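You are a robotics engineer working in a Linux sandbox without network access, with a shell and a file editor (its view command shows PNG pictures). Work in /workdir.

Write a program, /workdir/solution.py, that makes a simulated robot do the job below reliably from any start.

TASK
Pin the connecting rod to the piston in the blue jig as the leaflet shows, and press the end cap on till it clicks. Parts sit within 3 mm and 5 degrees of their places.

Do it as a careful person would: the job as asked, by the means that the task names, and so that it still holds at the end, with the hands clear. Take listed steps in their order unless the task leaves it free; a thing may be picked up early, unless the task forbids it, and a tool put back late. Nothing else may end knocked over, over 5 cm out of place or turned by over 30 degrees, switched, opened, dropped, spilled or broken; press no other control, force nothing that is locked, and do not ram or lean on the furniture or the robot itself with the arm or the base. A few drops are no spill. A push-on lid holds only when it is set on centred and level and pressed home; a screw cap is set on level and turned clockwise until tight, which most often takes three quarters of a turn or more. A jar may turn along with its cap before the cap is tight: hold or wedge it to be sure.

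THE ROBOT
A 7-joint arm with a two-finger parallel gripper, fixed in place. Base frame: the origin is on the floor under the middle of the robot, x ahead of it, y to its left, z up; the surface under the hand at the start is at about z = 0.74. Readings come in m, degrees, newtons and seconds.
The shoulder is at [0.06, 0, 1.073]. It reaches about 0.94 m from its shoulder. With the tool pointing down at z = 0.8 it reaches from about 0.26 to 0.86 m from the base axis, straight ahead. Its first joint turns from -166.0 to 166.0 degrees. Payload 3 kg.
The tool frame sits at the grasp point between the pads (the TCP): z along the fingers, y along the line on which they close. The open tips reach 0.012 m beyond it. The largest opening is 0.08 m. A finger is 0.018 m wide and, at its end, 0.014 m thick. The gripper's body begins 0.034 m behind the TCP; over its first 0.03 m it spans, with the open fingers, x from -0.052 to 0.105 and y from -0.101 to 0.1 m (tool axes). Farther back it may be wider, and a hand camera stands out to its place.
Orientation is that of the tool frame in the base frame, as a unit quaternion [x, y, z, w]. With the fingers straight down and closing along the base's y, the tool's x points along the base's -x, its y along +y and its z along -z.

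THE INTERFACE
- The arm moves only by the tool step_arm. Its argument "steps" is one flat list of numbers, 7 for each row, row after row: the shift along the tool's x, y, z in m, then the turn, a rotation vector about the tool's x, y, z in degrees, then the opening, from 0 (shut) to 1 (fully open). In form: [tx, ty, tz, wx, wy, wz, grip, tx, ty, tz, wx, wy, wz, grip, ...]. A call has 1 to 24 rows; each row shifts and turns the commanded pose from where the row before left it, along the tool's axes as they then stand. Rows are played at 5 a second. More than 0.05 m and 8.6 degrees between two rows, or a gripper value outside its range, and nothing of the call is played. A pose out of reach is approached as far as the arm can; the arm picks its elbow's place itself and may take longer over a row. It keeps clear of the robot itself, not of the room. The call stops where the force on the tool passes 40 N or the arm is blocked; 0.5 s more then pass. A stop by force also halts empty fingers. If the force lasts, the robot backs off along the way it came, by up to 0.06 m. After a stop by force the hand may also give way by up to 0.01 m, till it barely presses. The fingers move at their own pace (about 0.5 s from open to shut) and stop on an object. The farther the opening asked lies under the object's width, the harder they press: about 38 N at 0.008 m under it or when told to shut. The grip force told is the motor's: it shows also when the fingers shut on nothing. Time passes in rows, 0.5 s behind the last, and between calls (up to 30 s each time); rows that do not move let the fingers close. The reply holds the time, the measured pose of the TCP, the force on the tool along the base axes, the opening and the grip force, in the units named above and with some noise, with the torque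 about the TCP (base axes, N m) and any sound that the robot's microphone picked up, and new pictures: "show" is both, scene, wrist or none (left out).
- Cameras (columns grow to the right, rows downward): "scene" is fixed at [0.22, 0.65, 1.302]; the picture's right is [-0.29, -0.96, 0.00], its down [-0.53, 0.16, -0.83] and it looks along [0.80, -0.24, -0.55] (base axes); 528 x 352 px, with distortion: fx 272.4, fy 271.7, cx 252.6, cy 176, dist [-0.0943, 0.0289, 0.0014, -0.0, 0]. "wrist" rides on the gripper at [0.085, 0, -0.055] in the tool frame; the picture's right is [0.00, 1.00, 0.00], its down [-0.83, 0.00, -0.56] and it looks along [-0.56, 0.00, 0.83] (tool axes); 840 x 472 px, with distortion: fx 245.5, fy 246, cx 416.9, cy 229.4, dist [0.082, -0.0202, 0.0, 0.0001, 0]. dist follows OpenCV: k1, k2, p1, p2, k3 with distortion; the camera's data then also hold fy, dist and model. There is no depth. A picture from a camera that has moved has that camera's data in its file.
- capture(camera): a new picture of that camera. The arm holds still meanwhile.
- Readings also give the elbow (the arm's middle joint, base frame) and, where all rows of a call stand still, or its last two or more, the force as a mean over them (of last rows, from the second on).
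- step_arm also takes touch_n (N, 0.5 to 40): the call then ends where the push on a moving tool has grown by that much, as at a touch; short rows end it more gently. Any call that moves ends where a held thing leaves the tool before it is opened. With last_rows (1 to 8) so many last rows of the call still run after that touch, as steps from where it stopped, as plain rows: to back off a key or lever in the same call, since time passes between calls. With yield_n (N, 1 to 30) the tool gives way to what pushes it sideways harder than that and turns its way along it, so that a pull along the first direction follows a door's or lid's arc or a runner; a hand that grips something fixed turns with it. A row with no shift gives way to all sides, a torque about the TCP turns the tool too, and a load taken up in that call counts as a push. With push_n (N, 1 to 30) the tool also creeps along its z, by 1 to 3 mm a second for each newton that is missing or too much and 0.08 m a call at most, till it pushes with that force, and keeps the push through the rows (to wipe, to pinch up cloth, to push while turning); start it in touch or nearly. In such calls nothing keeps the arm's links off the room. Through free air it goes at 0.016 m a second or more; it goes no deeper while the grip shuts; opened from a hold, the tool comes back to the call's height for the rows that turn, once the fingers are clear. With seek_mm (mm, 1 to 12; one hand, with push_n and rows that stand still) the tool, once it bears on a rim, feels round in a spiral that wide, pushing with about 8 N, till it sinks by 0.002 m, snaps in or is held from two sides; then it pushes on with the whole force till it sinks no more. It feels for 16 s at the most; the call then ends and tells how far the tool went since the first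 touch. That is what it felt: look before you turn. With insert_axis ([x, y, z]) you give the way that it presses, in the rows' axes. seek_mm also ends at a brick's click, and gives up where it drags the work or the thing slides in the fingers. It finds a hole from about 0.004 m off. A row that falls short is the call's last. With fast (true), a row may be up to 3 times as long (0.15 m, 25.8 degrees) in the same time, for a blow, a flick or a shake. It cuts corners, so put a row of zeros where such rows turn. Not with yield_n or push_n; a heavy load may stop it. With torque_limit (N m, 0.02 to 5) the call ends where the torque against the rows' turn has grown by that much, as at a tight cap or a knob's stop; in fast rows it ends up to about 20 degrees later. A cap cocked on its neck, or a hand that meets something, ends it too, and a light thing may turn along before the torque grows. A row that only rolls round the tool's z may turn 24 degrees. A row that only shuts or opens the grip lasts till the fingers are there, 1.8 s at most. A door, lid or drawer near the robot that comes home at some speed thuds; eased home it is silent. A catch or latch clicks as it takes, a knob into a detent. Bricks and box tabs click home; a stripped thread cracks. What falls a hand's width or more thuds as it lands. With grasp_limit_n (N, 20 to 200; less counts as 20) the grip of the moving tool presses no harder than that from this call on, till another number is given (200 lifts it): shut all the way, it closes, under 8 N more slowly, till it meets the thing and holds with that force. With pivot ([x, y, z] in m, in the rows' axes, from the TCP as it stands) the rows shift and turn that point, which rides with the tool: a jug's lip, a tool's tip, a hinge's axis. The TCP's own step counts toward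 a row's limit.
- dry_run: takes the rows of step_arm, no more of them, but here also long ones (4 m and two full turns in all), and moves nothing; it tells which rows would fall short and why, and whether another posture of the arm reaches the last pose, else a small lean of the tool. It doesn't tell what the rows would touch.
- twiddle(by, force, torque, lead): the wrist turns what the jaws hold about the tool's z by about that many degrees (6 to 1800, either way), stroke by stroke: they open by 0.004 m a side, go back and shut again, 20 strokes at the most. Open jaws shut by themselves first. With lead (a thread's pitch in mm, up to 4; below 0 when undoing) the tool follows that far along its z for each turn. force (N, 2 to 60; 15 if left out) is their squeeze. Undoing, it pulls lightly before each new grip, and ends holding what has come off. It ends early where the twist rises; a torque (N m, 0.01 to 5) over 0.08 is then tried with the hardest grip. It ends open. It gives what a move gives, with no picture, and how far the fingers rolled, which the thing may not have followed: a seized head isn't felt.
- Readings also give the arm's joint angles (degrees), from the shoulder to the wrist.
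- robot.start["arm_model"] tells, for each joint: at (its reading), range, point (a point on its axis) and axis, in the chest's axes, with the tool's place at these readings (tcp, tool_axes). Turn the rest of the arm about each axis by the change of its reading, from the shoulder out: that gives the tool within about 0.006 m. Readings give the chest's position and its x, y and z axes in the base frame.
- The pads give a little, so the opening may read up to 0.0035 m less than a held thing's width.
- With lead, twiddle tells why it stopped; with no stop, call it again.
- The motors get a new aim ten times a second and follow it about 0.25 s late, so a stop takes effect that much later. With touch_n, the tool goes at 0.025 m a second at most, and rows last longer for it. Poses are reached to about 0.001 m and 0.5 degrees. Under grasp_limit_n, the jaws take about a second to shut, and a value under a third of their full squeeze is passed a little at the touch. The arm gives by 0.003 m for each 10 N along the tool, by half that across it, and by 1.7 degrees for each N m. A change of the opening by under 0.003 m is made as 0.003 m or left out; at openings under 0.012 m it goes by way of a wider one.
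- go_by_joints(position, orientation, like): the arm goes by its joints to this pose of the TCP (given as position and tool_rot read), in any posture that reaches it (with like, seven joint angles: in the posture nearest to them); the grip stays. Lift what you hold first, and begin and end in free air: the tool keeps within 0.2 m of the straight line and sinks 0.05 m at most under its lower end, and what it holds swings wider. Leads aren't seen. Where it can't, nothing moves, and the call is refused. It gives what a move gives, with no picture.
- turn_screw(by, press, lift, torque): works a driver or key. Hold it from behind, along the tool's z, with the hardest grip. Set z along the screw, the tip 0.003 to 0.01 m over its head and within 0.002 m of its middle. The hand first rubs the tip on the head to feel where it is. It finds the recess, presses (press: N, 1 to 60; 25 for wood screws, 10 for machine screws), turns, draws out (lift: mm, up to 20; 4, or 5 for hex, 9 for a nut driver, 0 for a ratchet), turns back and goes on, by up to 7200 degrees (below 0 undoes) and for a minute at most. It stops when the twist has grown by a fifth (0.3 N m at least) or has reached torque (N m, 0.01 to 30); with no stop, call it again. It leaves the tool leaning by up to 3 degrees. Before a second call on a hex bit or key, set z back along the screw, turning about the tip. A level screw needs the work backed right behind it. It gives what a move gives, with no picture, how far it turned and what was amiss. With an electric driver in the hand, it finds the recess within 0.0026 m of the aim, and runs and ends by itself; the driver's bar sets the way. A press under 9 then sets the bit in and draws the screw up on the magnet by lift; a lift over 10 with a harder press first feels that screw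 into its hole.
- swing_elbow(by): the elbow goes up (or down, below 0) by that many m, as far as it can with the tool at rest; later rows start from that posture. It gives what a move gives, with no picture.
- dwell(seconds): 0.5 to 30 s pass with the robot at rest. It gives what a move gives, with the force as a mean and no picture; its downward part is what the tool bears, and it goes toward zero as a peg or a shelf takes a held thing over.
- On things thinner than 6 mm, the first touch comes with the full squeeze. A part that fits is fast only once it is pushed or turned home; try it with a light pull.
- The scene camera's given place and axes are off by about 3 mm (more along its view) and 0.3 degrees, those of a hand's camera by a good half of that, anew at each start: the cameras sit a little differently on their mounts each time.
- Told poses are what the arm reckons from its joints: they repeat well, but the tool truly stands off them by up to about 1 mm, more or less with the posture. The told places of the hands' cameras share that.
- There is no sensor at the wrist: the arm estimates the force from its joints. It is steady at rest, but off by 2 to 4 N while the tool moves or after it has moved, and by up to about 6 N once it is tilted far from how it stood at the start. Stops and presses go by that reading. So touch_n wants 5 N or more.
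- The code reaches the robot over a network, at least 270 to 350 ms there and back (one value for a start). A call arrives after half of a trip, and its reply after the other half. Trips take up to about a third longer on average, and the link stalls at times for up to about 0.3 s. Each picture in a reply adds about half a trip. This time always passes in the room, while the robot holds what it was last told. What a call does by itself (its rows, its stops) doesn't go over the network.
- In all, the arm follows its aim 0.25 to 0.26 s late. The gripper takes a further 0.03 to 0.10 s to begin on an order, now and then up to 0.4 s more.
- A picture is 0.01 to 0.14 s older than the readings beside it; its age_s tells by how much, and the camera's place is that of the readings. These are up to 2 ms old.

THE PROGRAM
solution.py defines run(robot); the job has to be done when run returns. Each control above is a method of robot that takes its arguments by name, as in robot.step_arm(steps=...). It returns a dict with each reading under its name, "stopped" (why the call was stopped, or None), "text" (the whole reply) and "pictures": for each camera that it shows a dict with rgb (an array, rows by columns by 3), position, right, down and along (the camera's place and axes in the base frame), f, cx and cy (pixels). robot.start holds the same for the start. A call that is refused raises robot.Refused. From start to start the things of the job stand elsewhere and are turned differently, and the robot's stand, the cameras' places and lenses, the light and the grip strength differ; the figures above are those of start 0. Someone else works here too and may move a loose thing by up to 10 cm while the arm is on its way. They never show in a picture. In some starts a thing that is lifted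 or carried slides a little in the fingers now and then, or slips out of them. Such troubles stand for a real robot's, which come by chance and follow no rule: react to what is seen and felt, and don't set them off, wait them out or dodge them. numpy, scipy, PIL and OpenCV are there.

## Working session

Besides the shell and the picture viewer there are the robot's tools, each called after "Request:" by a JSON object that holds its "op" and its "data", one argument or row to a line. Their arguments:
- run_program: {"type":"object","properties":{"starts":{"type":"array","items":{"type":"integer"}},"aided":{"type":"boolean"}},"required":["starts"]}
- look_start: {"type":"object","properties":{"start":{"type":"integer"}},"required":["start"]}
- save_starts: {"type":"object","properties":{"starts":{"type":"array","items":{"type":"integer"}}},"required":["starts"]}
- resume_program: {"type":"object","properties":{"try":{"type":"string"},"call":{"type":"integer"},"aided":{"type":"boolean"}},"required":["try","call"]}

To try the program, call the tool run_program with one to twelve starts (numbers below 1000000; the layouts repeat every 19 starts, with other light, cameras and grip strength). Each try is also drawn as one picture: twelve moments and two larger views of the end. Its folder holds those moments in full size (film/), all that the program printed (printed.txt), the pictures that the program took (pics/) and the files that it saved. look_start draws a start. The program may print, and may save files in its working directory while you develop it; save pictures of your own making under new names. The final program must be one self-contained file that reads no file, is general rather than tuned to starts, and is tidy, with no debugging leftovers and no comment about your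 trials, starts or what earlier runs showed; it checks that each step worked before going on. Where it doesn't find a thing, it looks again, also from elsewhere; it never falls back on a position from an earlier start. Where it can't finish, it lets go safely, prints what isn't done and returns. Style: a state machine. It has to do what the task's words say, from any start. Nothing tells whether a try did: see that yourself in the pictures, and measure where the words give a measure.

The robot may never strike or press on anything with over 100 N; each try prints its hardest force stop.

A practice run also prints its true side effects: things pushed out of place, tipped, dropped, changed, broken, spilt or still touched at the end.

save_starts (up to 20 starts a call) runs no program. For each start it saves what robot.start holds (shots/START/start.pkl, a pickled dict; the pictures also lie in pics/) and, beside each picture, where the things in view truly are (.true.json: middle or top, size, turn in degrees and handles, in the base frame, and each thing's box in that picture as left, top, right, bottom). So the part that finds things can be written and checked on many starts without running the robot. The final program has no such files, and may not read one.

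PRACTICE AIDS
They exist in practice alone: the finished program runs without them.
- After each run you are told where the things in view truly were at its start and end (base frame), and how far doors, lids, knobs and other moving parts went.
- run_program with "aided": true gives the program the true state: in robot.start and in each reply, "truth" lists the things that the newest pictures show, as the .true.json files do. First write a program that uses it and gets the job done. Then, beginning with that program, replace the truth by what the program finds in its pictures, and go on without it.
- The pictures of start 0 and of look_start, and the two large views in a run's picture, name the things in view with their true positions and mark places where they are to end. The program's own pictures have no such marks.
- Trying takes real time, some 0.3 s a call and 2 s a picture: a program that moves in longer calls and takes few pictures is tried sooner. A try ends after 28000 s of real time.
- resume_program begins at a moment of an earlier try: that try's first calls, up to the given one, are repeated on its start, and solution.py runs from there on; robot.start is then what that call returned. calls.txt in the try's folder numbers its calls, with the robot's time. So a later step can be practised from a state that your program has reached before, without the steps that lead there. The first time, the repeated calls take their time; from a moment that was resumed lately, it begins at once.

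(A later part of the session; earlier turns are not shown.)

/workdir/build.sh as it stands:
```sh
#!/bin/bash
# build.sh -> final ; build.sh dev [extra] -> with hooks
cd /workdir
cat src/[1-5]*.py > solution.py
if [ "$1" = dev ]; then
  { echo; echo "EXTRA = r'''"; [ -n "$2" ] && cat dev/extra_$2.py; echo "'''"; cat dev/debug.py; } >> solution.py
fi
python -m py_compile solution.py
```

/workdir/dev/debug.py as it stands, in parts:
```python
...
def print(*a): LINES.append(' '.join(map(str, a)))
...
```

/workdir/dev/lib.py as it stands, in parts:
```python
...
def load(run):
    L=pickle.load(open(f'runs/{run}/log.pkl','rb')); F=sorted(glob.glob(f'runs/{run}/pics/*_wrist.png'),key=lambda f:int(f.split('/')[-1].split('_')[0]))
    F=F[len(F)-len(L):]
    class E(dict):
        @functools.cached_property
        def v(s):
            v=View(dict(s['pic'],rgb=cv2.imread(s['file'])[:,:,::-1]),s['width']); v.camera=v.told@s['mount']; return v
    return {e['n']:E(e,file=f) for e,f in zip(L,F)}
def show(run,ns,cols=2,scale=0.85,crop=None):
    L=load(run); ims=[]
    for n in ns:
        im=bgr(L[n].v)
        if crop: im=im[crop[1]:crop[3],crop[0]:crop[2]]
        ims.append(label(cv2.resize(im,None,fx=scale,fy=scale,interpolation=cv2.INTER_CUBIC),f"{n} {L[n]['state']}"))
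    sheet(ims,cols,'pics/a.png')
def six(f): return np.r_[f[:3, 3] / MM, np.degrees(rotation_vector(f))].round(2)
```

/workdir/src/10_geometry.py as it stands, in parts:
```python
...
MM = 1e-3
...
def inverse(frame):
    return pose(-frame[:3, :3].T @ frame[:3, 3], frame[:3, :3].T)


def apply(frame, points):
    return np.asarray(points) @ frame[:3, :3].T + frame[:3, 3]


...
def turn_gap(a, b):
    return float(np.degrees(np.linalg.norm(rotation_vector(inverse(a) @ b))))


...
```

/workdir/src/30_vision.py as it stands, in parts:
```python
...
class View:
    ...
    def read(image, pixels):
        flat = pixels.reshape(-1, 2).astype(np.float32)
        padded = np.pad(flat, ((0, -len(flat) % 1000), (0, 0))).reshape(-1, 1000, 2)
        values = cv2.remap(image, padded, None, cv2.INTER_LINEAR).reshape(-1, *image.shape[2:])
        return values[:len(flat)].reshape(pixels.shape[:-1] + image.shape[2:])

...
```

View /workdir/pics/a.png

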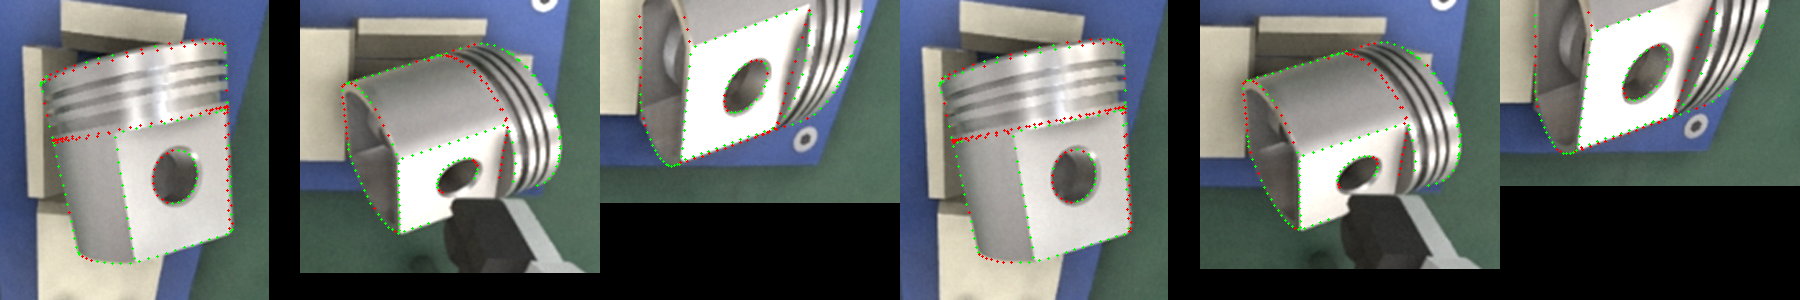

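```bash
cd /workdir && ./build.sh dev
```

```text
(no output)
```

Request:
{"op": "run_program", "data": {
  "starts": [2,3,4,6,7,11],
  "aided": true
}}

```text
start 2: the program ran to its end; ended at 661 s after 384 calls; force stops 1, the hardest at 45 N; side effects: none; picture: runs/018_start2/film.png
truly, at the start (base frame, m): piston middle [0.739, 0.503, 0.765], turned -24.0 degrees; connecting rod middle [0.746, 0.226, 0.748], turned -85.0 degrees; piston pin middle [0.427, 0.056, 0.758], turned -147.0 degrees; end cap middle [0.455, 0.269, 0.745], turned 112.0 degrees
truly, at the end (base frame, m): piston middle [0.635, 0.285, 0.78], turned -90.0 degrees; connecting rod middle [0.636, 0.193, 0.779], turned -90.0 degrees; piston pin middle [0.427, 0.056, 0.758], turned -147.0 degrees; leaflet middle [0.916, 0.271, 0.873], turned -96.0 degrees
survey lay_piston lay_rod recover lay_rod slide_rod lay_rod slide_rod recover recover recover recover recover recover recover recover recover recover set_aside
peak MB 374 cpu 92
lay_rod: a move was cut short (stopped in row 5: the held thing left the tool; the commanded pose is now the measured one)
pick: the fingers did not close on the rod
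pick: the fingers did not close on the rod
pick: the fingers did not close on the rod
pick: the fingers did not close on the rod
pick: the fingers did not close on the rod
pick: the fingers did not close on the rod
pick: the fingers did not close on the rod
pick: the fingers did not close on the rod
pick: the fingers did not close on the rod
lift: a move was cut short (stopped in row 9: the force on the tool passed its limit at 45 N (the readings are from after the stop); the commanded pose is now the measure
    held #373 q 0.67 at [-41.63  -0.11  -9.02] SLID [  1.07   0.3   -9.2    0.4  -17.16  -0.01] w 15.8 | vs seat [-39.75  -0.11  28.57   0.14  18.    -0.9 ]
Not done: the rod slid into the piston, the pin dropped through both, the end cap pressed home.

start 3: the program ran to its end; ended at 355 s after 187 calls; force stops 0; side effects: none; picture: runs/018_start3/film.png
truly, at the start (base frame, m): piston middle [0.781, 0.231, 0.765], turned 43.0 degrees; connecting rod middle [0.735, -0.081, 0.748], turned 35.0 degrees; piston pin middle [0.507, 0.232, 0.758], turned -16.0 degrees; end cap middle [0.52, -0.054, 0.745], turned -79.0 degrees
truly, at the end (base frame, m): piston middle [0.635, 0.185, 0.78], turned -90.0 degrees; connecting rod middle [0.635, 0.132, 0.779], turned -90.0 degrees; end cap middle [0.635, 0.18, 0.802], turned 101.0 degrees; leaflet middle [0.947, 0.119, 0.873], turned -94.0 degrees
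survey lay_piston lay_rod slide_rod lay_rod slide_rod insert_pin set_cap press_cap
peak MB 365 cpu 53
Done: the rod is pinned to the piston and the end cap is home.

start 4: the program ran to its end; ended at 572 s after 307 calls; force stops 0; side effects: none; picture: runs/018_start4/film.png
truly, at the start (base frame, m): piston middle [0.432, 0.192, 0.765], turned 61.0 degrees; connecting rod middle [0.436, 0.113, 0.748], turned -8.0 degrees; piston pin middle [0.681, 0.102, 0.758], turned -16.0 degrees; end cap middle [0.674, -0.165, 0.745], turned -61.0 degrees
truly, at the end (base frame, m): piston middle [0.585, 0.085, 0.78], turned -90.0 degrees; connecting rod middle [0.585, 0.032, 0.779], turned -90.0 degrees; end cap middle [0.585, 0.08, 0.802], turned 122.0 degrees; leaflet middle [0.921, 0.023, 0.873], turned -93.0 degrees
survey lay_piston recover lay_piston recover set_aside lay_piston recover lay_piston lay_rod slide_rod insert_pin set_cap recover set_aside set_cap press_cap
peak MB 374 cpu 90
lay_piston: a move was cut short (stopped in row 5: the held thing left the tool; the commanded pose is now the measured one)
lay_piston: a move was cut short (stopped in row 15: the held thing left the tool; the commanded pose is now the measured one)
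lay_piston: a move was cut short (stopped in row 4: the held thing left the tool; the commanded pose is now the measured one)
    held #193 q 0.67 at [-36.13   0.15  11.57] SLID [-1.85  0.06  0.4   0.87 -2.56  0.16] w 16.1 | vs seat [-40.83  -0.01   6.34   0.48   1.95  -0.27]
set_cap: the cap sits too badly in the fingers
Done: the rod is pinned to the piston and the end cap is home.

start 6: the program ran to its end; ended at 468 s after 234 calls; force stops 0; side effects: none; picture: runs/018_start6/film.png
truly, at the start (base frame, m): piston middle [0.709, 0.147, 0.765], turned 4.0 degrees; connecting rod middle [0.388, -0.091, 0.748], turned -172.0 degrees; piston pin middle [0.679, 0.074, 0.758], turned -14.0 degrees; end cap middle [0.722, 0.018, 0.745], turned 133.0 degrees
truly, at the end (base frame, m): piston middle [0.585, 0.135, 0.78], turned -90.0 degrees; connecting rod middle [0.585, 0.082, 0.779], turned -90.0 degrees; end cap middle [0.585, 0.13, 0.802], turned -122.0 degrees; leaflet middle [0.899, 0.124, 0.873], turned -98.0 degrees
survey lay_piston lay_rod slide_rod insert_pin recover set_aside set_aside insert_pin set_cap press_cap
peak MB 374 cpu 75
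    held #101 q 0.79 at [-0.14 -0.2  21.73] SLID [ 0.4  -0.2   3.23  0.13 -0.58  0.01] w 12.9
insert_pin: a move was cut short (stopped in row 5: the held thing left the tool; the commanded pose is now the measured one)
Done: the rod is pinned to the piston and the end cap is home.

start 7: the program ran to its end; ended at 383 s after 215 calls; force stops 0; side effects: none; picture: runs/018_start7/film.png
truly, at the start (base frame, m): piston middle [0.797, 0.158, 0.765], turned -96.0 degrees; connecting rod middle [0.71, -0.133, 0.748], turned -46.0 degrees; end cap middle [0.454, 0.156, 0.745], turned 171.0 degrees
truly, at the end (base frame, m): piston middle [0.635, 0.235, 0.78], turned -90.0 degrees; connecting rod middle [0.635, 0.182, 0.779], turned -90.0 degrees; end cap middle [0.635, 0.231, 0.803], turned 171.0 degrees; leaflet middle [0.962, 0.207, 0.873], turned -89.0 degrees
survey lay_piston lay_rod recover lay_rod slide_rod insert_pin set_cap recover set_aside set_cap press_cap
peak MB 375 cpu 55
lay_rod: a move was cut short (stopped in row 9: the held thing left the tool; the commanded pose is now the measured one)
    held #94 q 0.68 at [-37.33  -0.11  11.08] SLID [-2.85 -0.01 -0.12 -0.09 -1.53 -0.12] w 15.8 | vs seat [-42.98  -0.33  18.65  -0.02   1.4    0.56]
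    held #96 q 0.66 at [-39.86  -0.1   11.63] SLID [-2.54  0.02  0.55 -0.15 -0.85  0.05] w 15.6 | vs seat [-41.8   -0.25   6.14  -0.23   0.66  -0.37]
set_cap: the cap sits too badly in the fingers
Done: the rod is pinned to the piston and the end cap is home.

start 11: the program ran to its end; ended at 314 s after 164 calls; force stops 1, the hardest at 40 N; side effects: none; picture: runs/018_start11/film.png
truly, at the start (base frame, m): piston middle [0.772, 0.266, 0.765], turned 24.0 degrees; connecting rod middle [0.704, 0.047, 0.748], turned -30.0 degrees; piston pin middle [0.46, -0.038, 0.758], turned 27.0 degrees; end cap middle [0.452, 0.189, 0.745], turned -35.0 degrees
truly, at the end (base frame, m): piston middle [0.585, 0.235, 0.78], turned -90.0 degrees; connecting rod middle [0.585, 0.182, 0.779], turned -90.0 degrees; end cap middle [0.586, 0.23, 0.803], turned -51.0 degrees; leaflet middle [0.933, 0.203, 0.873], turned -91.0 degrees
survey lay_piston lay_rod slide_rod insert_pin set_cap press_cap
peak MB 374 cpu 55
Done: the rod is pinned to the piston and the end cap is home.
```

```bash
cd /workdir && awk '/locate:rod/{f=1} f' runs/018_start2/trace.txt | cut -c1-210 | head -110
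```

```text
[locate:rod] #58 t=134.5
    recognise_again [array([0.16, 0.14, 0.  ]), array([0.25, 0.13, 0.  ])]
    leads [array([725., 133., 748.])]
     rod [721.49 172.32 747.9 ] tilt 1.0 yaw 95 err [ 2.49  5.32 -0.1 ] 0
[locate:rod] #62 t=142.8
    recognise_again [array([0.4, 0.6, 0.4]), array([0.73, 1.09, 0.78])]
     rod [718.96 167.17 747.99] tilt 0.2 yaw 95 err [-0.04  0.17 -0.01] 0
[choose_grip:rod] #66 t=151.3
    move JIG open 30 w 16 pick yaw/lean -85 0 goal [635.39 227.8  791.11] -90 0
[pick:rod] #67 t=151.3
    sight [0.77 1.19 0.87]
    #72 t=165.1 {'touch_n': 8}   [0.7193, 0.1606, 0.7584] [0.3, -0.2, 2.7] 0.0304 
[lift:rod] #74 t=167.3
    held #76 q 0.66 at [-33.18   0.46   9.17] change [ 0.29  0.21 -0.12 -0.27  0.38  0.01] w 16.6
[lay_rod:rod] #76 t=169.1
    #77 t=172.0 {} STOP stopped in row 5: the held thing left the tool; the commanded pose is now the measured one [0.6348, 0.1855, 0.8068] [-1.6, -0.4, -0.2] 0.0 
lay_rod: a move was cut short (stopped in row 5: the held thing left the tool; the commanded pose is now the measured one)
[recover:rod] #77 t=172.0
[check_last:rod] #80 t=177.3
[check_piston:rod] #80 t=177.3
    piston q 0.61
    off seat [ 0.14 -0.33  0.16 -0.1  -0.61  1.07] -> locate
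[locate:rod] #84 t=183.5
    recognise_again [array([ 0.  , -0.09,  0.  ]), array([0.34, 0.15, 0.  ]), array([0.58, 0.81, 0.58])]
     rod [635.38 191.93 779.32] tilt 1.0 yaw 90 err [0.38 0.93 0.32] 0
[choose_grip:rod] #88 t=190.0
    move JIG open 38 w 16 pick yaw/lean -90 8 goal [635.57 227.37 792.25] -90 8
[pick:rod] #91 t=190.0
    sight [0.66 0.8  0.66]
    #96 t=204.7 {'touch_n': 8}   [0.6352, 0.186, 0.79] [0.8, 1.3, 0.6] 0.0385 
[lift:rod] #98 t=206.8
    held #100 q 0.65 at [-35.23   0.49   5.19] change [-0.23  0.16  0.29 -0.37 -0.02  0.01] w 16.5 | vs seat [-40.45  -0.64  35.55   0.36  -0.04   0.5 ]
[lay_rod:rod] #100 t=208.7
    held #102 q 0.69 at [-35.14   0.64   5.44] change [ 0.09  0.15  0.25 -0.98  0.26 -0.14] w 16.5 | vs seat [-38.4   -0.17  17.94  -1.01  -0.02   0.02]
    held #104 q 0.63 at [-35.04   0.67   5.51] change [ 0.1   0.03  0.07 -0.35  0.15 -0.06] w 16.5 | vs seat [-39.25   0.18   6.81  -0.43  -0.22   0.1 ]
    #105 t=215.8 {'touch_n': 6}   [0.6345, 0.1869, 0.7901] [0.6, -0.2, 1.3] 0.0165 
    short -0.08
[slide_rod:rod] #105 t=215.8
    #106 t=219.4 {'touch_n': 12} STOP stopped in row 14: touch [0.6347, 0.21, 0.791] [-1.3, 0.6, 3.4] 0.0165 
    #107 t=221.2 {'touch_n': 12} STOP stopped in row 5: touch [0.6348, 0.2106, 0.7914] [-0.7, -0.7, 4.8] 0.0165 
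    short 15.68
[check_rod:rod] #110 t=227.7
    piston q 0.62
    off seat [-16.33   0.01  -0.42   0.84   0.5    0.64] -> check_piston
[check_piston:rod] #114 t=234.2
    piston q 0.61
    off seat [ 0.23 -0.22  0.42  0.17 -0.42  1.05] -> locate
[locate:rod] #118 t=238.8
    recognise_again [array([0.66, 0.89, 0.66]), array([0.44, 0.29, 0.  ]), array([0.66, 0.89, 0.66])]
     rod [634.61 216.45 779.74] tilt 0.5 yaw 91 err [0.61 0.45 0.74] 0
[choose_grip:rod] #122 t=243.1
    move JIG open 38 w 16 pick yaw/lean -89 8 goal [635.26 227.41 792.25] -90 8
[pick:rod] #125 t=243.1
    sight [0.64 0.74 0.64]
    #130 t=258.5 {'touch_n': 8}   [0.6347, 0.2107, 0.7908] [-1.4, 0.4, 1.4] 0.0382 
[lift:rod] #132 t=261.0
    held #135 q 0.64 at [-35.33   0.02   5.72] change [ 0.43  0.   -0.11 -0.69  0.25 -0.22] w 16.3 | vs seat [-38.53   0.5   35.04   0.14   0.34   0.67]
[lay_rod:rod] #135 t=265.2
    held #137 q 0.64 at [-35.42  -0.1    5.82] change [-0.09 -0.13  0.09  0.16 -0.15  0.06] w 16.3 | vs seat [-38.87   0.64  16.34   0.01   0.08   0.15]
    held #139 q 0.61 at [-35.35  -0.26   6.12] change [ 0.08 -0.15  0.3   1.48  0.3   0.2 ] w 16.3 | vs seat [-39.45   0.1    7.16   1.49  -0.22  -0.33]
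    held #141 q 0.59 at [-35.41  -0.29   6.17] change [-0.06 -0.03  0.05 -0.09 -0.09 -0.  ] w 16.3 | vs seat [-38.55  -0.74   6.95   0.34   0.05   0.14]
    held #143 q 0.59 at [-35.39  -0.14   5.71] change [ 0.01  0.15 -0.46 -1.49 -0.37 -0.19] w 16.3 | vs seat [-39.32  -0.33   7.74  -1.16   0.44   0.13]
    held #145 q 0.6 at [-35.41  -0.29   5.99] change [-0.02 -0.15  0.29  1.55  0.14  0.2 ] w 16.3 | vs seat [-39.21   0.05   6.39   0.82   0.01  -0.4 ]
    #146 t=280.1 {'touch_n': 6}   [0.6356, 0.1875, 0.7922] [-1.0, -1.1, 5.3] 0.0163 
    short 1.52
[slide_rod:rod] #146 t=280.1
    #147 t=282.5 {'touch_n': 12} STOP stopped in row 8: touch [0.6355, 0.1991, 0.7919] [-0.7, -0.2, 5.0] 0.0163 
    #148 t=283.9 {'touch_n': 12} STOP stopped in row 3: touch [0.6355, 0.2006, 0.7921] [-1.4, -0.2, 5.4] 0.0163 
    #149 t=285.4 {'touch_n': 12} STOP stopped in row 3: touch [0.6357, 0.2018, 0.792] [-2.8, -1.2, 9.7] 0.0163 
    #150 t=286.9 {'touch_n': 12} STOP stopped in row 3: touch [0.6357, 0.2032, 0.7918] [0.6, -0.1, 4.2] 0.0162 
    #151 t=288.4 {'touch_n': 12} STOP stopped in row 4: touch [0.6356, 0.2042, 0.792] [-0.6, -0.4, 4.0] 0.0162 
    #152 t=291.1 {'touch_n': 12} STOP stopped in row 9: touch [0.636, 0.2141, 0.7921] [-0.3, -0.7, 5.0] 0.0162 
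    #153 t=293.1 {'touch_n': 12} STOP stopped in row 5: touch [0.6351, 0.2161, 0.7923] [-1.9, 3.5, 4.2] 0.0162 
    #154 t=294.7 {'touch_n': 12} STOP stopped in row 5: touch [0.635, 0.2168, 0.7921] [-3.0, 0.6, 5.0] 0.0162 
    short 9.69
[check_rod:rod] #157 t=301.1
    piston q 0.61
    off seat [-10.57   0.17  -0.45   1.22   1.01  -1.04] -> check_piston
[check_piston:rod] #161 t=307.7
    piston q 0.63
    off seat [ 0.1  -0.19  0.27 -0.17 -0.69  0.85] -> locate
[locate:rod] #165 t=313.0
    recognise_again [array([0.69, 0.91, 0.69]), array([0.38, 0.24, 0.  ]), array([0.7 , 0.92, 0.7 ])]
     rod [635.28 222.22 780.22] tilt 0.4 yaw 89 err [0.28 0.22 1.22] 0
[choose_grip:rod] #169 t=317.5
    move JIG open 38 w 16 pick yaw/lean -91 8 goal [635.28 227.38 792.25] -90 8
[pick:rod] #172 t=317.5
    sight [0.69 0.81 0.69]
    #177 t=333.1 {'touch_n': 8}   [0.6351, 0.2162, 0.7898] [-1.3, 0.4, 1.7] 0.0385 
pick: the fingers did not close on the rod
[recover:rod] #179 t=335.3
[check_last:rod] #182 t=340.2
[check_piston:rod] #182 t=340.2
    piston q 0.63
    off seat [ 0.22 -0.39  0.38 -0.2  -0.8   0.88] -> locate
[locate:rod] #186 t=346.7
    recognise_again [array([0.68, 0.9 , 0.68]), array([0.32, 0.16, 0.  ]), array([0.66, 0.87, 0.66])]
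     rod [635.48 222.02 779.95] tilt 0.8 yaw 89 err [0.48 0.02 0.95] 0
[choose_grip:rod] #190 t=351.1
    move JIG open 38 w 16 pick yaw/lean -91 8 goal [635.2  227.4  792.25] -90 8
[pick:rod] #193 t=351.1
    sight [0.69 0.8  0.69]
    #198 t=365.5 {'touch_n': 8}   [0.6356, 0.2164, 0.7896] [0.3, -1.3, 1.0] 0.0382 
pick: the fingers did not close on the rod
[recover:rod] #200 t=367.7
[check_last:rod] #203 t=372.7
[check_piston:rod] #203 t=372.7
    piston q 0.62
    off seat [ 0.15 -0.28  0.28 -0.1  -0.53  0.98] -> locate
[locate:rod] #207 t=379.3
```

```bash
cd /workdir && awk '/locate:rod/{f=1} f' runs/018_start3/trace.txt | cut -c1-210 | head -62
```

```text
[locate:rod] #57 t=132.2
    recognise_again [array([0.78, 1.2 , 0.88]), array([0.78, 1.2 , 0.88])]
     rod [735.61 -81.56 747.13] tilt 0.6 yaw -145 err [ 0.61 -0.56 -0.87] 0
[choose_grip:rod] #61 t=138.8
    move JIG open 38 w 16 pick yaw/lean 35 0 goal [635.33 126.6  790.54] -90 1
[pick:rod] #62 t=138.8
    sight [0.76 1.16 0.85]
    #67 t=149.9 {'touch_n': 8}   [0.7401, -0.0801, 0.7585] [1.7, 2.7, 1.2] 0.0385 
[lift:rod] #69 t=152.2
    held #71 q 0.72 at [-35.21  -0.19  10.57] change [ 0.04  0.02 -0.08  0.65 -0.15  0.65] w 16.4
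[lay_rod:rod] #71 t=154.1
    held #73 q 0.65 at [-34.87  -0.27  10.41] change [ 0.33 -0.08 -0.16  0.03  0.3   0.05] w 16.4 | vs seat [-40.45  -0.21  18.52   0.12  -0.14   0.4 ]
    held #75 q 0.66 at [-35.03  -0.34  10.51] change [-0.15 -0.06  0.1   0.09 -0.09  0.05] w 16.4 | vs seat [-38.85  -0.49   7.65   0.2   -0.02  -0.14]
    #76 t=165.5 {'touch_n': 6}   [0.6355, 0.0882, 0.7901] [-0.4, 0.0, 0.6] 0.0164 
    short -0.31
[slide_rod:rod] #76 t=165.5
    #77 t=168.4 {'touch_n': 12} STOP stopped in row 9: touch [0.6347, 0.0982, 0.7899] [-0.6, -1.3, -0.3] 0.0164 
    #78 t=170.4 {'touch_n': 12} STOP stopped in row 5: touch [0.6347, 0.0983, 0.79] [0.0, -1.0, -0.3] 0.0164 
    short 29.14
[check_rod:rod] #81 t=175.9
    piston q 0.62
    off seat [-30.09   0.33  -0.57   1.11   0.28  -0.51] -> check_piston
[check_piston:rod] #85 t=182.0
    piston q 0.65
    off seat [ 0.19 -0.66  0.6  -0.21  0.42  1.36] -> locate
[locate:rod] #89 t=186.5
    recognise_again [array([0.68, 0.96, 0.68]), array([0.37, 0.32, 0.  ]), array([0.68, 0.96, 0.68])]
     rod [635.1  101.78 779.39] tilt 1.0 yaw 90 err [ 0.1  -1.22  0.39] 0
[choose_grip:rod] #93 t=191.0
    move JIG open 38 w 16 pick yaw/lean -90 4 goal [635.23 126.38 791.14] -90 4
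[pick:rod] #95 t=191.0
    sight [0.62 0.79 0.62]
    #100 t=206.0 {'touch_n': 8}   [0.6355, 0.0982, 0.7908] [0.9, 1.4, 1.2] 0.039 
[lift:rod] #102 t=208.3
    held #105 q 0.67 at [-35.76   0.13   8.89] change [-0.03  0.08  0.12 -0.64 -0.02 -0.1 ] w 16.1 | vs seat [-39.37  -0.22  35.11   0.16   0.03  -0.08]
[lay_rod:rod] #105 t=211.8
    held #107 q 0.7 at [-35.95   0.12   8.96] change [-0.19 -0.01  0.07  0.24 -0.23 -0.01] w 16.1 | vs seat [-38.24   0.13  18.2    0.38   0.24  -0.07]
    held #109 q 0.65 at [-35.91   0.07   8.94] change [ 0.04 -0.05 -0.02 -0.42  0.07 -0.  ] w 16.1 | vs seat [-39.03  -0.     7.3   -0.43  -0.14  -0.09]
    #110 t=218.9 {'touch_n': 6}   [0.6355, 0.0883, 0.7908] [-0.2, 1.1, 2.2] 0.0161 
    short -0.34
[slide_rod:rod] #110 t=218.9
    short -0.42
[check_rod:rod] #114 t=229.6
    piston q 0.64
    off seat [-0.15  0.05 -0.38  0.74 -0.15 -0.16] -> locate
[locate:pin] #118 t=235.7
    recognise_again [array([0.64, 0.92, 0.64]), array([0.64, 0.93, 0.64])]
     pin [507.67 230.91 757.58] tilt 0.3 yaw 2 err [ 0.67 -1.09 -0.42] 0
[choose_grip:pin] #122 t=240.9
    move JIG open 36 w 14 pick yaw/lean 90 0 goal [635.89 179.41 818.22] 91 0
[pick:pin] #123 t=240.9
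    sight [0.59 0.93 0.63]
    #128 t=253.3 {'touch_n': 8}   [0.5077, 0.2321, 0.7738] [0.7, 0.4, 1.7] 0.0359 
[lift:pin] #130 t=255.5
    held #132 q 0.75 at [ 0.65  0.11 16.08] change [-0.07  0.06 -0.1  -0.03 -0.04  0.  ] w 13.0
[insert_pin:pin] #132 t=257.3
    held #134 q 0.65 at [ 0.63  0.04 16.1 ] change [-0.02 -0.07  0.02  0.01 -0.03 -0.  ] w 13.0 | vs seat [  1.59  -0.36  53.75  -0.01   0.61 -88.17]
    held #136 q 0.66 at [ 0.59  0.05 16.15] change [-0.05  0.02  0.05 -0.03  0.05  0.  ] w 13.0 | vs seat [ -0.07  -0.1   43.04  -0.55   0.77 -87.68]
    held #138 q 0.69 at [ 0.58  0.06 16.19] change [-0.    0.01  0.04 -0.02  0.11  0.  ] w 13.0 | vs seat [  1.22  -0.62  42.87  -0.04   0.82 -88.19]
    held #140 q 0.67 at [ 0.59  0.05 16.17] change [ 0.01 -0.01 -0.02  0.   -0.01  0.  ] w 13.0 | vs seat [  0.53   0.08  42.91  -0.04   0.8  -88.19]
    held #142 q 0.67 at [ 0.63  0.02 16.13] change [ 0.03 -0.03 -0.04 -0.01 -0.07 -0.01] w 13.0 | vs seat [  0.51  -0.75  42.83   0.1    1.26 -87.68]
    #143 t=275.8 {'touch_n': 9}   [0.6362, 0.1808, 0.8148] [-0.4, 1.8, 0.2] 0.013 
```

```bash
cd /workdir && sed -n '176,181p;366,384p' runs/018_start2/calls.txt | cut -c1-250; tail -22 runs/018_start2/trace.txt | cut -c1-200; python - <<'EOF'
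exec(open('dev/lib.py').read())
L=load('018_start2'); print([(n,L[n]['state'],round(L[n]['width']*1000,1)) for n in L if 130<n<200])
show('018_start2',[145,156,157,176,178,373],cols=3,scale=1.4,crop=(220,40,640,400))
EOF
```

```text
176 330.3 s step_arm
177 333.1 s step_arm
178 333.5 s capture
179 335.3 s step_arm
180 336.7 s step_arm
181 338.6 s step_arm
366 627.8 s step_arm
367 630.7 s step_arm
368 631.1 s capture
369 632.9 s step_arm
370 635.4 s step_arm
371 637.2 s step_arm
372 639.5 s step_arm
373 639.8 s capture
374 641.8 s step_arm
375 643.8 s step_arm
376 645.2 s step_arm
377 648.1 s step_arm
378 650.2 s step_arm
379 652.0 s step_arm
380 656.9 s step_arm
381 657.2 s capture
382 658.8 s step_arm
383 659.1 s capture
384 660.9 s step_arm
    #371 t=637.2 {}   [0.6347, 0.219, 0.8213] [0.0, -0.8, -3.5] 0.0159 {'stops so far': '1, the hardest at 45 N'}
[set_aside:rod] #371 t=637.2
    #372 t=639.5 {}   [0.6356, 0.195, 0.8058] [0.3, -1.0, 0.1] 0.0158 {'stops so far': '1, the hardest at 45 N'}
    held #373 q 0.67 at [-41.63  -0.11  -9.02] SLID [  1.07   0.3   -9.2    0.4  -17.16  -0.01] w 15.8 | vs seat [-39.75  -0.11  28.57   0.14  18.    -0.9 ]
    #374 t=641.8 {}   [0.6358, 0.194, 0.7965] [0.2, 1.1, -1.0] 0.0158 {'stops so far': '1, the hardest at 45 N'}
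    #375 t=643.8 {'touch_n': 6} STOP stopped in row 6: touch [0.6352, 0.1945, 0.7909] [-0.4, -2.5, 1.9] 0.0158 {'stops so far': '1, the hardest at 45 N'}
    #376 t=645.2 {'touch_n': 6} STOP stopped in row 3: touch [0.6351, 0.1944, 0.7908] [-0.6, -2.3, 2.0] 0.0158 {'stops so far': '1, the hardest at 45 N'}
    short 2.03
    #377 t=648.1 {}   [0.6351, 0.1944, 0.7913] [-0.2, -0.7, 3.4] 0.0246 {'stops so far': '1, the hardest at 45 N'}
    #378 t=650.2 {}   [0.6352, 0.1945, 0.8358] [0.5, -1.0, 1.6] 0.0248 {'stops so far': '1, the hardest at 45 N'}
    #379 t=652.0 {}   [0.6353, 0.1944, 0.8357] [0.5, -1.0, 1.6] 0.08 {'stops so far': '1, the hardest at 45 N'}
[check_last:rod] #379 t=652.0
[check_piston:rod] #379 t=652.0
    #380 t=656.9 {}   [0.6861, 0.2655, 0.8519] [-0.4, -0.1, -0.9] 0.08 {'stops so far': '1, the hardest at 45 N'}
    #382 t=658.8 {}   [0.6549, 0.3281, 0.8522] [-0.1, -1.4, 0.7] 0.08 {'stops so far': '1, the hardest at 45 N'}
    piston q 0.61
    off seat [-0.38  0.03  0.42 -0.18 -0.75  0.24] -> locate
[locate:rod] #383 t=658.8
     rod [635.63 193.2  780.61] tilt 1.1 yaw 89 err [-0.37  0.2   1.61] 0
[finish:rod] #383 t=658.8
    #384 t=660.9 {}   [0.6552, 0.3285, 0.9118] [1.1, -1.3, 0.5] 0.08 {'stops so far': '1, the hardest at 45 N'}
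Not done: the rod slid into the piston, the pin dropped through both, the end cap pressed home.
[(131, 'pick:rod', 38.2), (135, 'lift:rod', 16.3), (137, 'lay_rod:rod', 16.3), (139, 'lay_rod:rod', 16.3), (141, 'lay_rod:rod', 16.3), (143, 'lay_rod:rod', 16.3), (145, 'lay_rod:rod', 16.3), (159, 'check_rod:rod', 80.0), (161, 'check_rod:rod', 80.0), (163, 'check_piston:rod', 80.0), (165, 'check_piston:rod', 80.0), (167, 'locate:rod', 80.0), (169, 'locate:rod', 80.0), (175, 'pick:rod', 38.5), (178, 'pick:rod', 38.5), (184, 'check_piston:rod', 79.6), (186, 'check_piston:rod', 79.6), (188, 'locate:rod', 79.6), (190, 'locate:rod', 79.6), (196, 'pick:rod', 38.2), (199, 'pick:rod', 38.2)]Traceback (most recent call last):
  File "<stdin>", line 3, in <module>
  File "<string>", line 31, in show
KeyError: 156
```

View /workdir/pics/a.png

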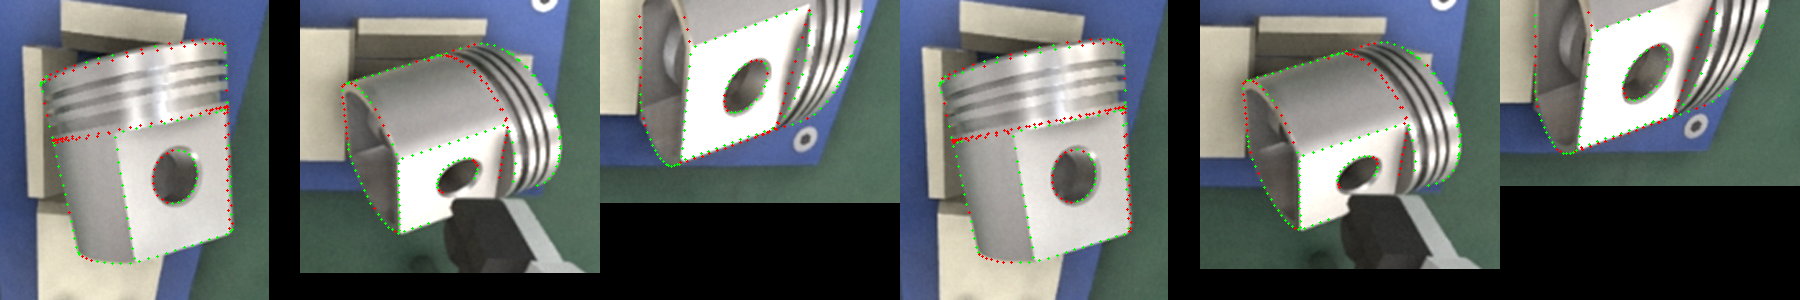

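```bash
cd /workdir && grep -n "pick:rod" -A4 runs/018_start2/trace.txt | tail -14 | cut -c1-220; grep -B1 -A12 "lift:rod" runs/018_start2/trace.txt | tail -16 | cut -c1-230; python - <<'EOF'
exec(open('dev/lib.py').read())
L=load('018_start2')
for n in (96+1,100,104,131,145,178):
    e=L[n]; j=inverse(e['places']['jig']); print(n,'tool',six(j@e['tool'])[:3],'aim',six(j@e['aim'])[:3],'cam tool',six(j@e.v.tool)[:3],'tip',apply(j@e['tool'],[(-.009,0,.012),(.009,0,.012)])[:,2]/MM)
show('018_start2',[104,145,159,175,178,373],cols=3,scale=1.4,crop=(220,40,640,400))
EOF
```

```text
222-pick: the fingers did not close on the rod
223-[recover:rod] #326 t=565.8
--
233:[pick:rod] #340 t=581.8
234-    sight [0.72 0.83 0.72]
235-    #345 t=597.0 {'touch_n': 8}   [0.6354, 0.2184, 0.7876] [-0.6, -0.8, 0.4] 0.0381 
236-pick: the fingers did not close on the rod
237-[recover:rod] #347 t=599.2
--
247:[pick:rod] #362 t=615.2
248-    sight [0.67 0.78 0.67]
249-    #367 t=630.7 {'touch_n': 8}   [0.6361, 0.2234, 0.7858] [0.7, -0.2, 2.4] 0.0379 
250-[lift:rod] #369 t=632.9
251-    #370 t=635.4 {} STOP stopped in row 9: the force on the tool passed its limit at 45 N (the readings are from after the stop); the commanded pose is now the measured one [0.6355, 0.2201, 0.7863] [1.9, 1.3, 1.2] 0.
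    #148 t=283.9 {'touch_n': 12} STOP stopped in row 3: touch [0.6355, 0.2006, 0.7921] [-1.4, -0.2, 5.4] 0.0163 
--
    #367 t=630.7 {'touch_n': 8}   [0.6361, 0.2234, 0.7858] [0.7, -0.2, 2.4] 0.0379 
[lift:rod] #369 t=632.9
    #370 t=635.4 {} STOP stopped in row 9: the force on the tool passed its limit at 45 N (the readings are from after the stop); the commanded pose is now the measured one [0.6355, 0.2201, 0.7863] [1.9, 1.3, 1.2] 0.0159 {'stops s
lift: a move was cut short (stopped in row 9: the force on the tool passed its limit at 45 N (the readings are from after the stop); the commanded pose is now the measured one)
[recover:rod] #370 t=635.4
    #371 t=637.2 {}   [0.6347, 0.219, 0.8213] [0.0, -0.8, -3.5] 0.0159 {'stops so far': '1, the hardest at 45 N'}
[set_aside:rod] #371 t=637.2
    #372 t=639.5 {}   [0.6356, 0.195, 0.8058] [0.3, -1.0, 0.1] 0.0158 {'stops so far': '1, the hardest at 45 N'}
    held #373 q 0.67 at [-41.63  -0.11  -9.02] SLID [  1.07   0.3   -9.2    0.4  -17.16  -0.01] w 15.8 | vs seat [-39.75  -0.11  28.57   0.14  18.    -0.9 ]
    #374 t=641.8 {}   [0.6358, 0.194, 0.7965] [0.2, 1.1, -1.0] 0.0158 {'stops so far': '1, the hardest at 45 N'}
    #375 t=643.8 {'touch_n': 6} STOP stopped in row 6: touch [0.6352, 0.1945, 0.7909] [-0.4, -2.5, 1.9] 0.0158 {'stops so far': '1, the hardest at 45 N'}
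    #376 t=645.2 {'touch_n': 6} STOP stopped in row 3: touch [0.6351, 0.1944, 0.7908] [-0.6, -2.3, 2.0] 0.0158 {'stops so far': '1, the hardest at 45 N'}
    short 2.03
    #377 t=648.1 {}   [0.6351, 0.1944, 0.7913] [-0.2, -0.7, 3.4] 0.0246 {'stops so far': '1, the hardest at 45 N'}
97 tool [-46.31  -0.07  50.28] aim [-46.78  -0.66  51.6 ] cam tool [-46.5   -0.11  49.75] tip [37.1475 39.6513]
100 tool [-46.29  -0.46  85.68] aim [-46.76  -0.84  86.6 ] cam tool [-46.28  -0.11  85.36] tip [72.546  75.0498]
104 tool [-45.2    0.79  56.89] aim [-45.44  -0.07  57.88] cam tool [-45.26   0.54  56.77] tip [43.7935 46.1957]
131 tool [-21.61   0.42  51.07] aim [-21.42   0.23  52.14] cam tool [-21.47   0.39  50.41] tip [37.946  40.4271]
145 tool [-45.2   -0.51  57.88] aim [-45.28  -0.58  59.91] cam tool [-45.07  -0.42  57.34] tip [44.6837 47.3403]
178 tool [-16.11   0.03  50.07] aim [-15.4   -0.33  52.69] cam tool [-15.66   0.26  49.58] tip [36.922  39.4499]
```

View /workdir/pics/a.png

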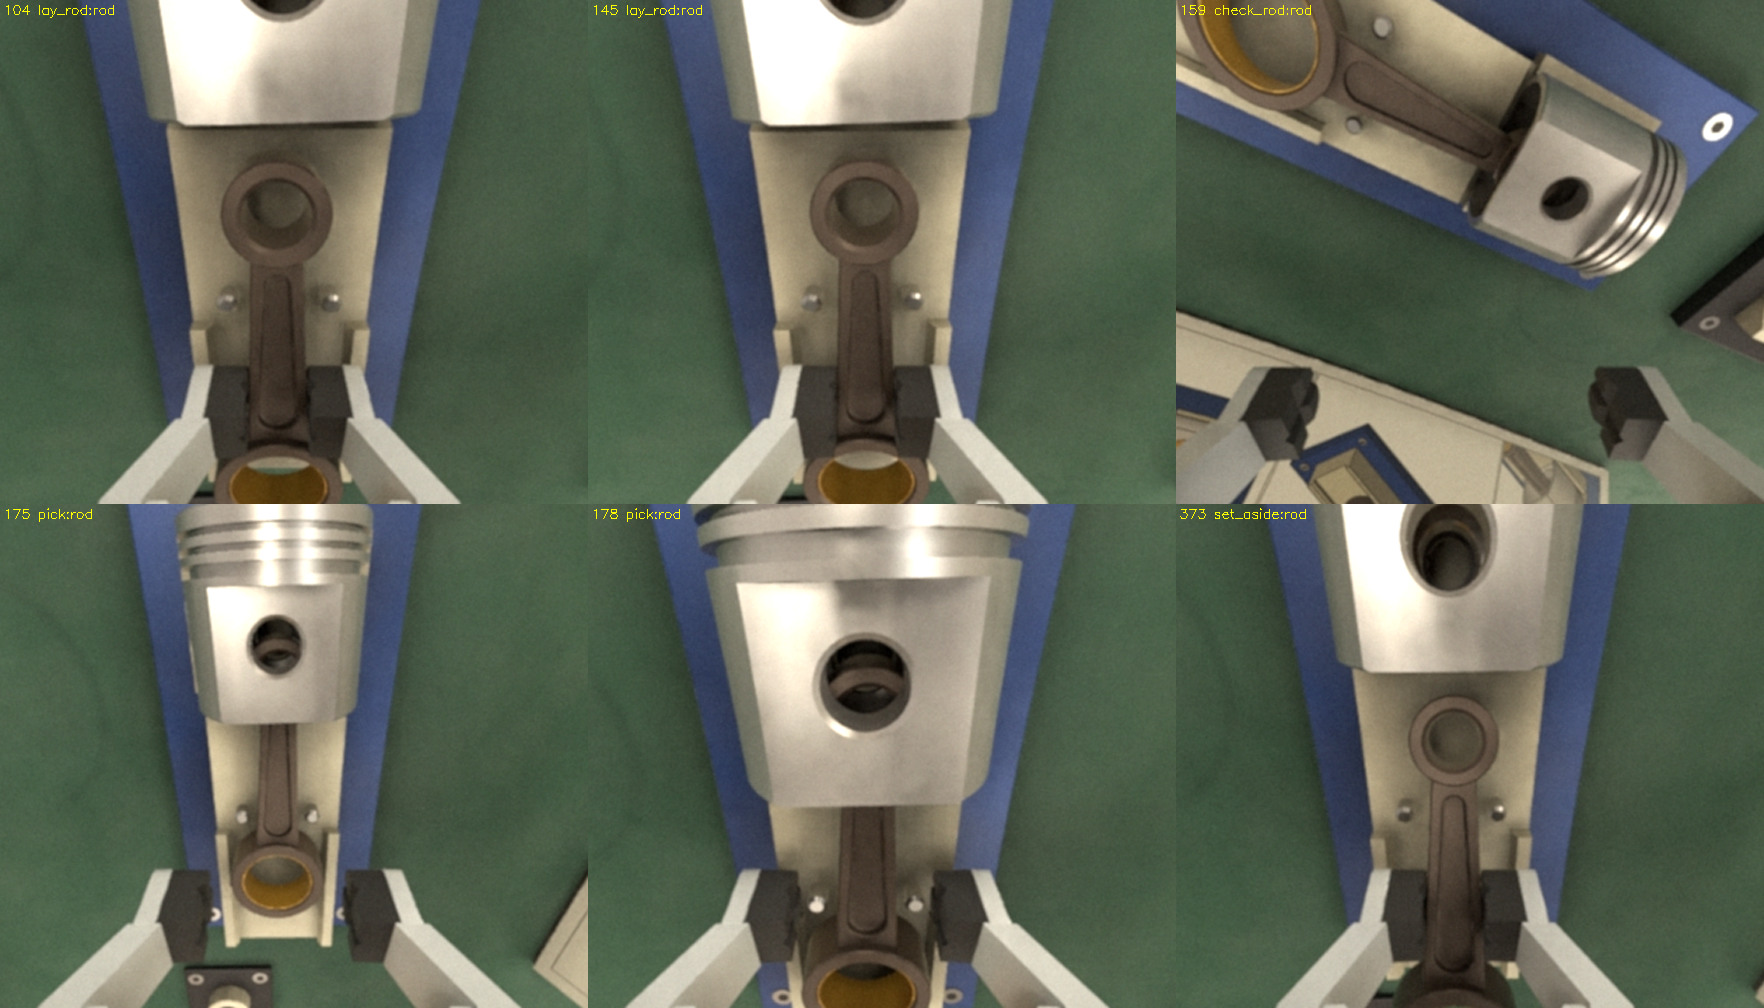

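```bash
cd /workdir && python - <<'EOF'
exec(open('dev/lib.py').read())
for run in ('018_start2','018_start4'):
    L=load(run); last=None
    for n,e in L.items():
        if e['state']!=last and e['state'].startswith(('pick','check','lift')): print(n,e['state'][:9],((e['tool']-e['aim'])[:3,3]/MM).round(1),round(turn_gap(e['tool'],e['aim']),1),end=' | ')
        last=e['state']
    print()
EOF
sed -n '/pick:rod\] #172/,/check_piston:rod\] #182/p' runs/018_start2/trace.txt
```

```text
34 pick:pist [ 0.  -1.   0.3] 0.3 | 40 lift:pist [ 0.4 -0.9  0.4] 0.3 | 54 check_pis [-0.1 -1.1 -0.5] 0.4 | 70 pick:rod [-0.2 -1.1 -0.5] 0.3 | 76 lift:rod [-0.8 -0.9 -0.8] 0.3 | 82 check_pis [-0.1 -0.3 -0.7] 0.2 | 94 pick:rod [-0.4 -0.4 -0.1] 0.3 | 100 lift:rod [-0.4  0.5 -0.9] 0.3 | 112 check_rod [-0.8 -0.1 -1.3] 0.1 | 116 check_pis [-1.  -0.4 -1.3] 0.2 | 128 pick:rod [-0.2 -0.1 -0.9] 0.1 | 135 lift:rod [-0.7 -0.1 -1.5] 0.1 | 159 check_rod [ 0.1 -1.1 -2.3] 0.5 | 163 check_pis [-0.4  0.5 -1.9] 0.3 | 175 pick:rod [ 0.1 -0.8 -2.1] 0.2 | 184 check_pis [-0.2 -1.1 -3.1] 0.2 | 196 pick:rod [-0.1 -0.8 -2.3] 0.2 | 205 check_pis [-0.  -0.8 -2.5] 0.3 | 217 pick:rod [ 0.1 -0.3 -2.4] 0.4 | 226 check_pis [ 0.1 -0.1 -2.7] 0.3 | 238 pick:rod [ 0.3  0.2 -3.1] 0.3 | 247 check_pis [ 0.2 -0.3 -2.4] 0.3 | 259 pick:rod [-0.1  0.3 -2.6] 0.3 | 268 check_pis [ 0.2  0.5 -3. ] 0.1 | 280 pick:rod [ 0.2  0.4 -2.9] 0.2 | 289 check_pis [-0.1  0.5 -3.3] 0.3 | 301 pick:rod [-0.4  0.9 -4.3] 0.3 | 310 check_pis [-0.1  0.7 -4.2] 0.4 | 322 pick:rod [-0.2  0.4 -4.4] 0.2 | 331 check_pis [-0.6  1.5 -4.4] 0.5 | 343 pick:rod [-0.5  1.  -4.8] 0.5 | 352 check_pis [-0.   0.7 -4.7] 0.4 | 365 pick:rod [-0.7  1.1 -5.5] 0.4 | 381 check_pis [-0.3 -0.6  0. ] 0.3 | 
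33 pick:pist [-0.6 -1.1 -0.7] 0.2 | 39 lift:pist [-0.5 -1.2  0. ] 0.2 | 59 pick:pist [-0.2  0.5  0.1] 0.3 | 65 lift:pist [ 0.3  1.2 -0.1] 0.3 | 89 pick:pist [ 0.1  0.4 -0.2] 0.2 | 95 lift:pist [-0.3  0.3 -0.3] 0.2 | 115 pick:pist [-0.8  1.1 -0.1] 0.4 | 121 lift:pist [ 0.1  0.9 -0.2] 0.4 | 143 pick:pist [-1.1  0.6  1.8] 0.3 | 149 lift:pist [-0.6  1.2  1.3] 0.4 | 159 check_pis [0.5 1.8 0.1] 0.1 | 175 pick:rod [-0.   1.3  0.5] 0.5 | 181 lift:rod [-0.2  1.3  1.1] 0.5 | 210 check_rod [ 0.5 -1.  -1. ] 0.6 | 222 pick:pin [ 0.3 -0.5  0. ] 0.4 | 228 lift:pin [-0.2 -0.8 -0.1] 0.4 | 238 check_pin [ 0.8 -1.  -1.2] 0.5 | 248 pick:cap [ 0.7 -0.5 -2.5] 0.5 | 254 lift:cap [ 0.9  0.2 -2.1] 0.5 | 268 check_pin [-0.2 -0.3  0.6] 0.0 | 278 pick:cap [ 0.4 -0.2 -0.5] 0.4 | 284 lift:cap [ 0.2 -0.3 -0.5] 0.4 | 295 check_cap [ 0.7 -1.1  0. ] 0.3 | 
[pick:rod] #172 t=317.5
    sight [0.69 0.81 0.69]
    #177 t=333.1 {'touch_n': 8}   [0.6351, 0.2162, 0.7898] [-1.3, 0.4, 1.7] 0.0385 
pick: the fingers did not close on the rod
[recover:rod] #179 t=335.3
[check_last:rod] #182 t=340.2
[check_piston:rod] #182 t=340.2
```

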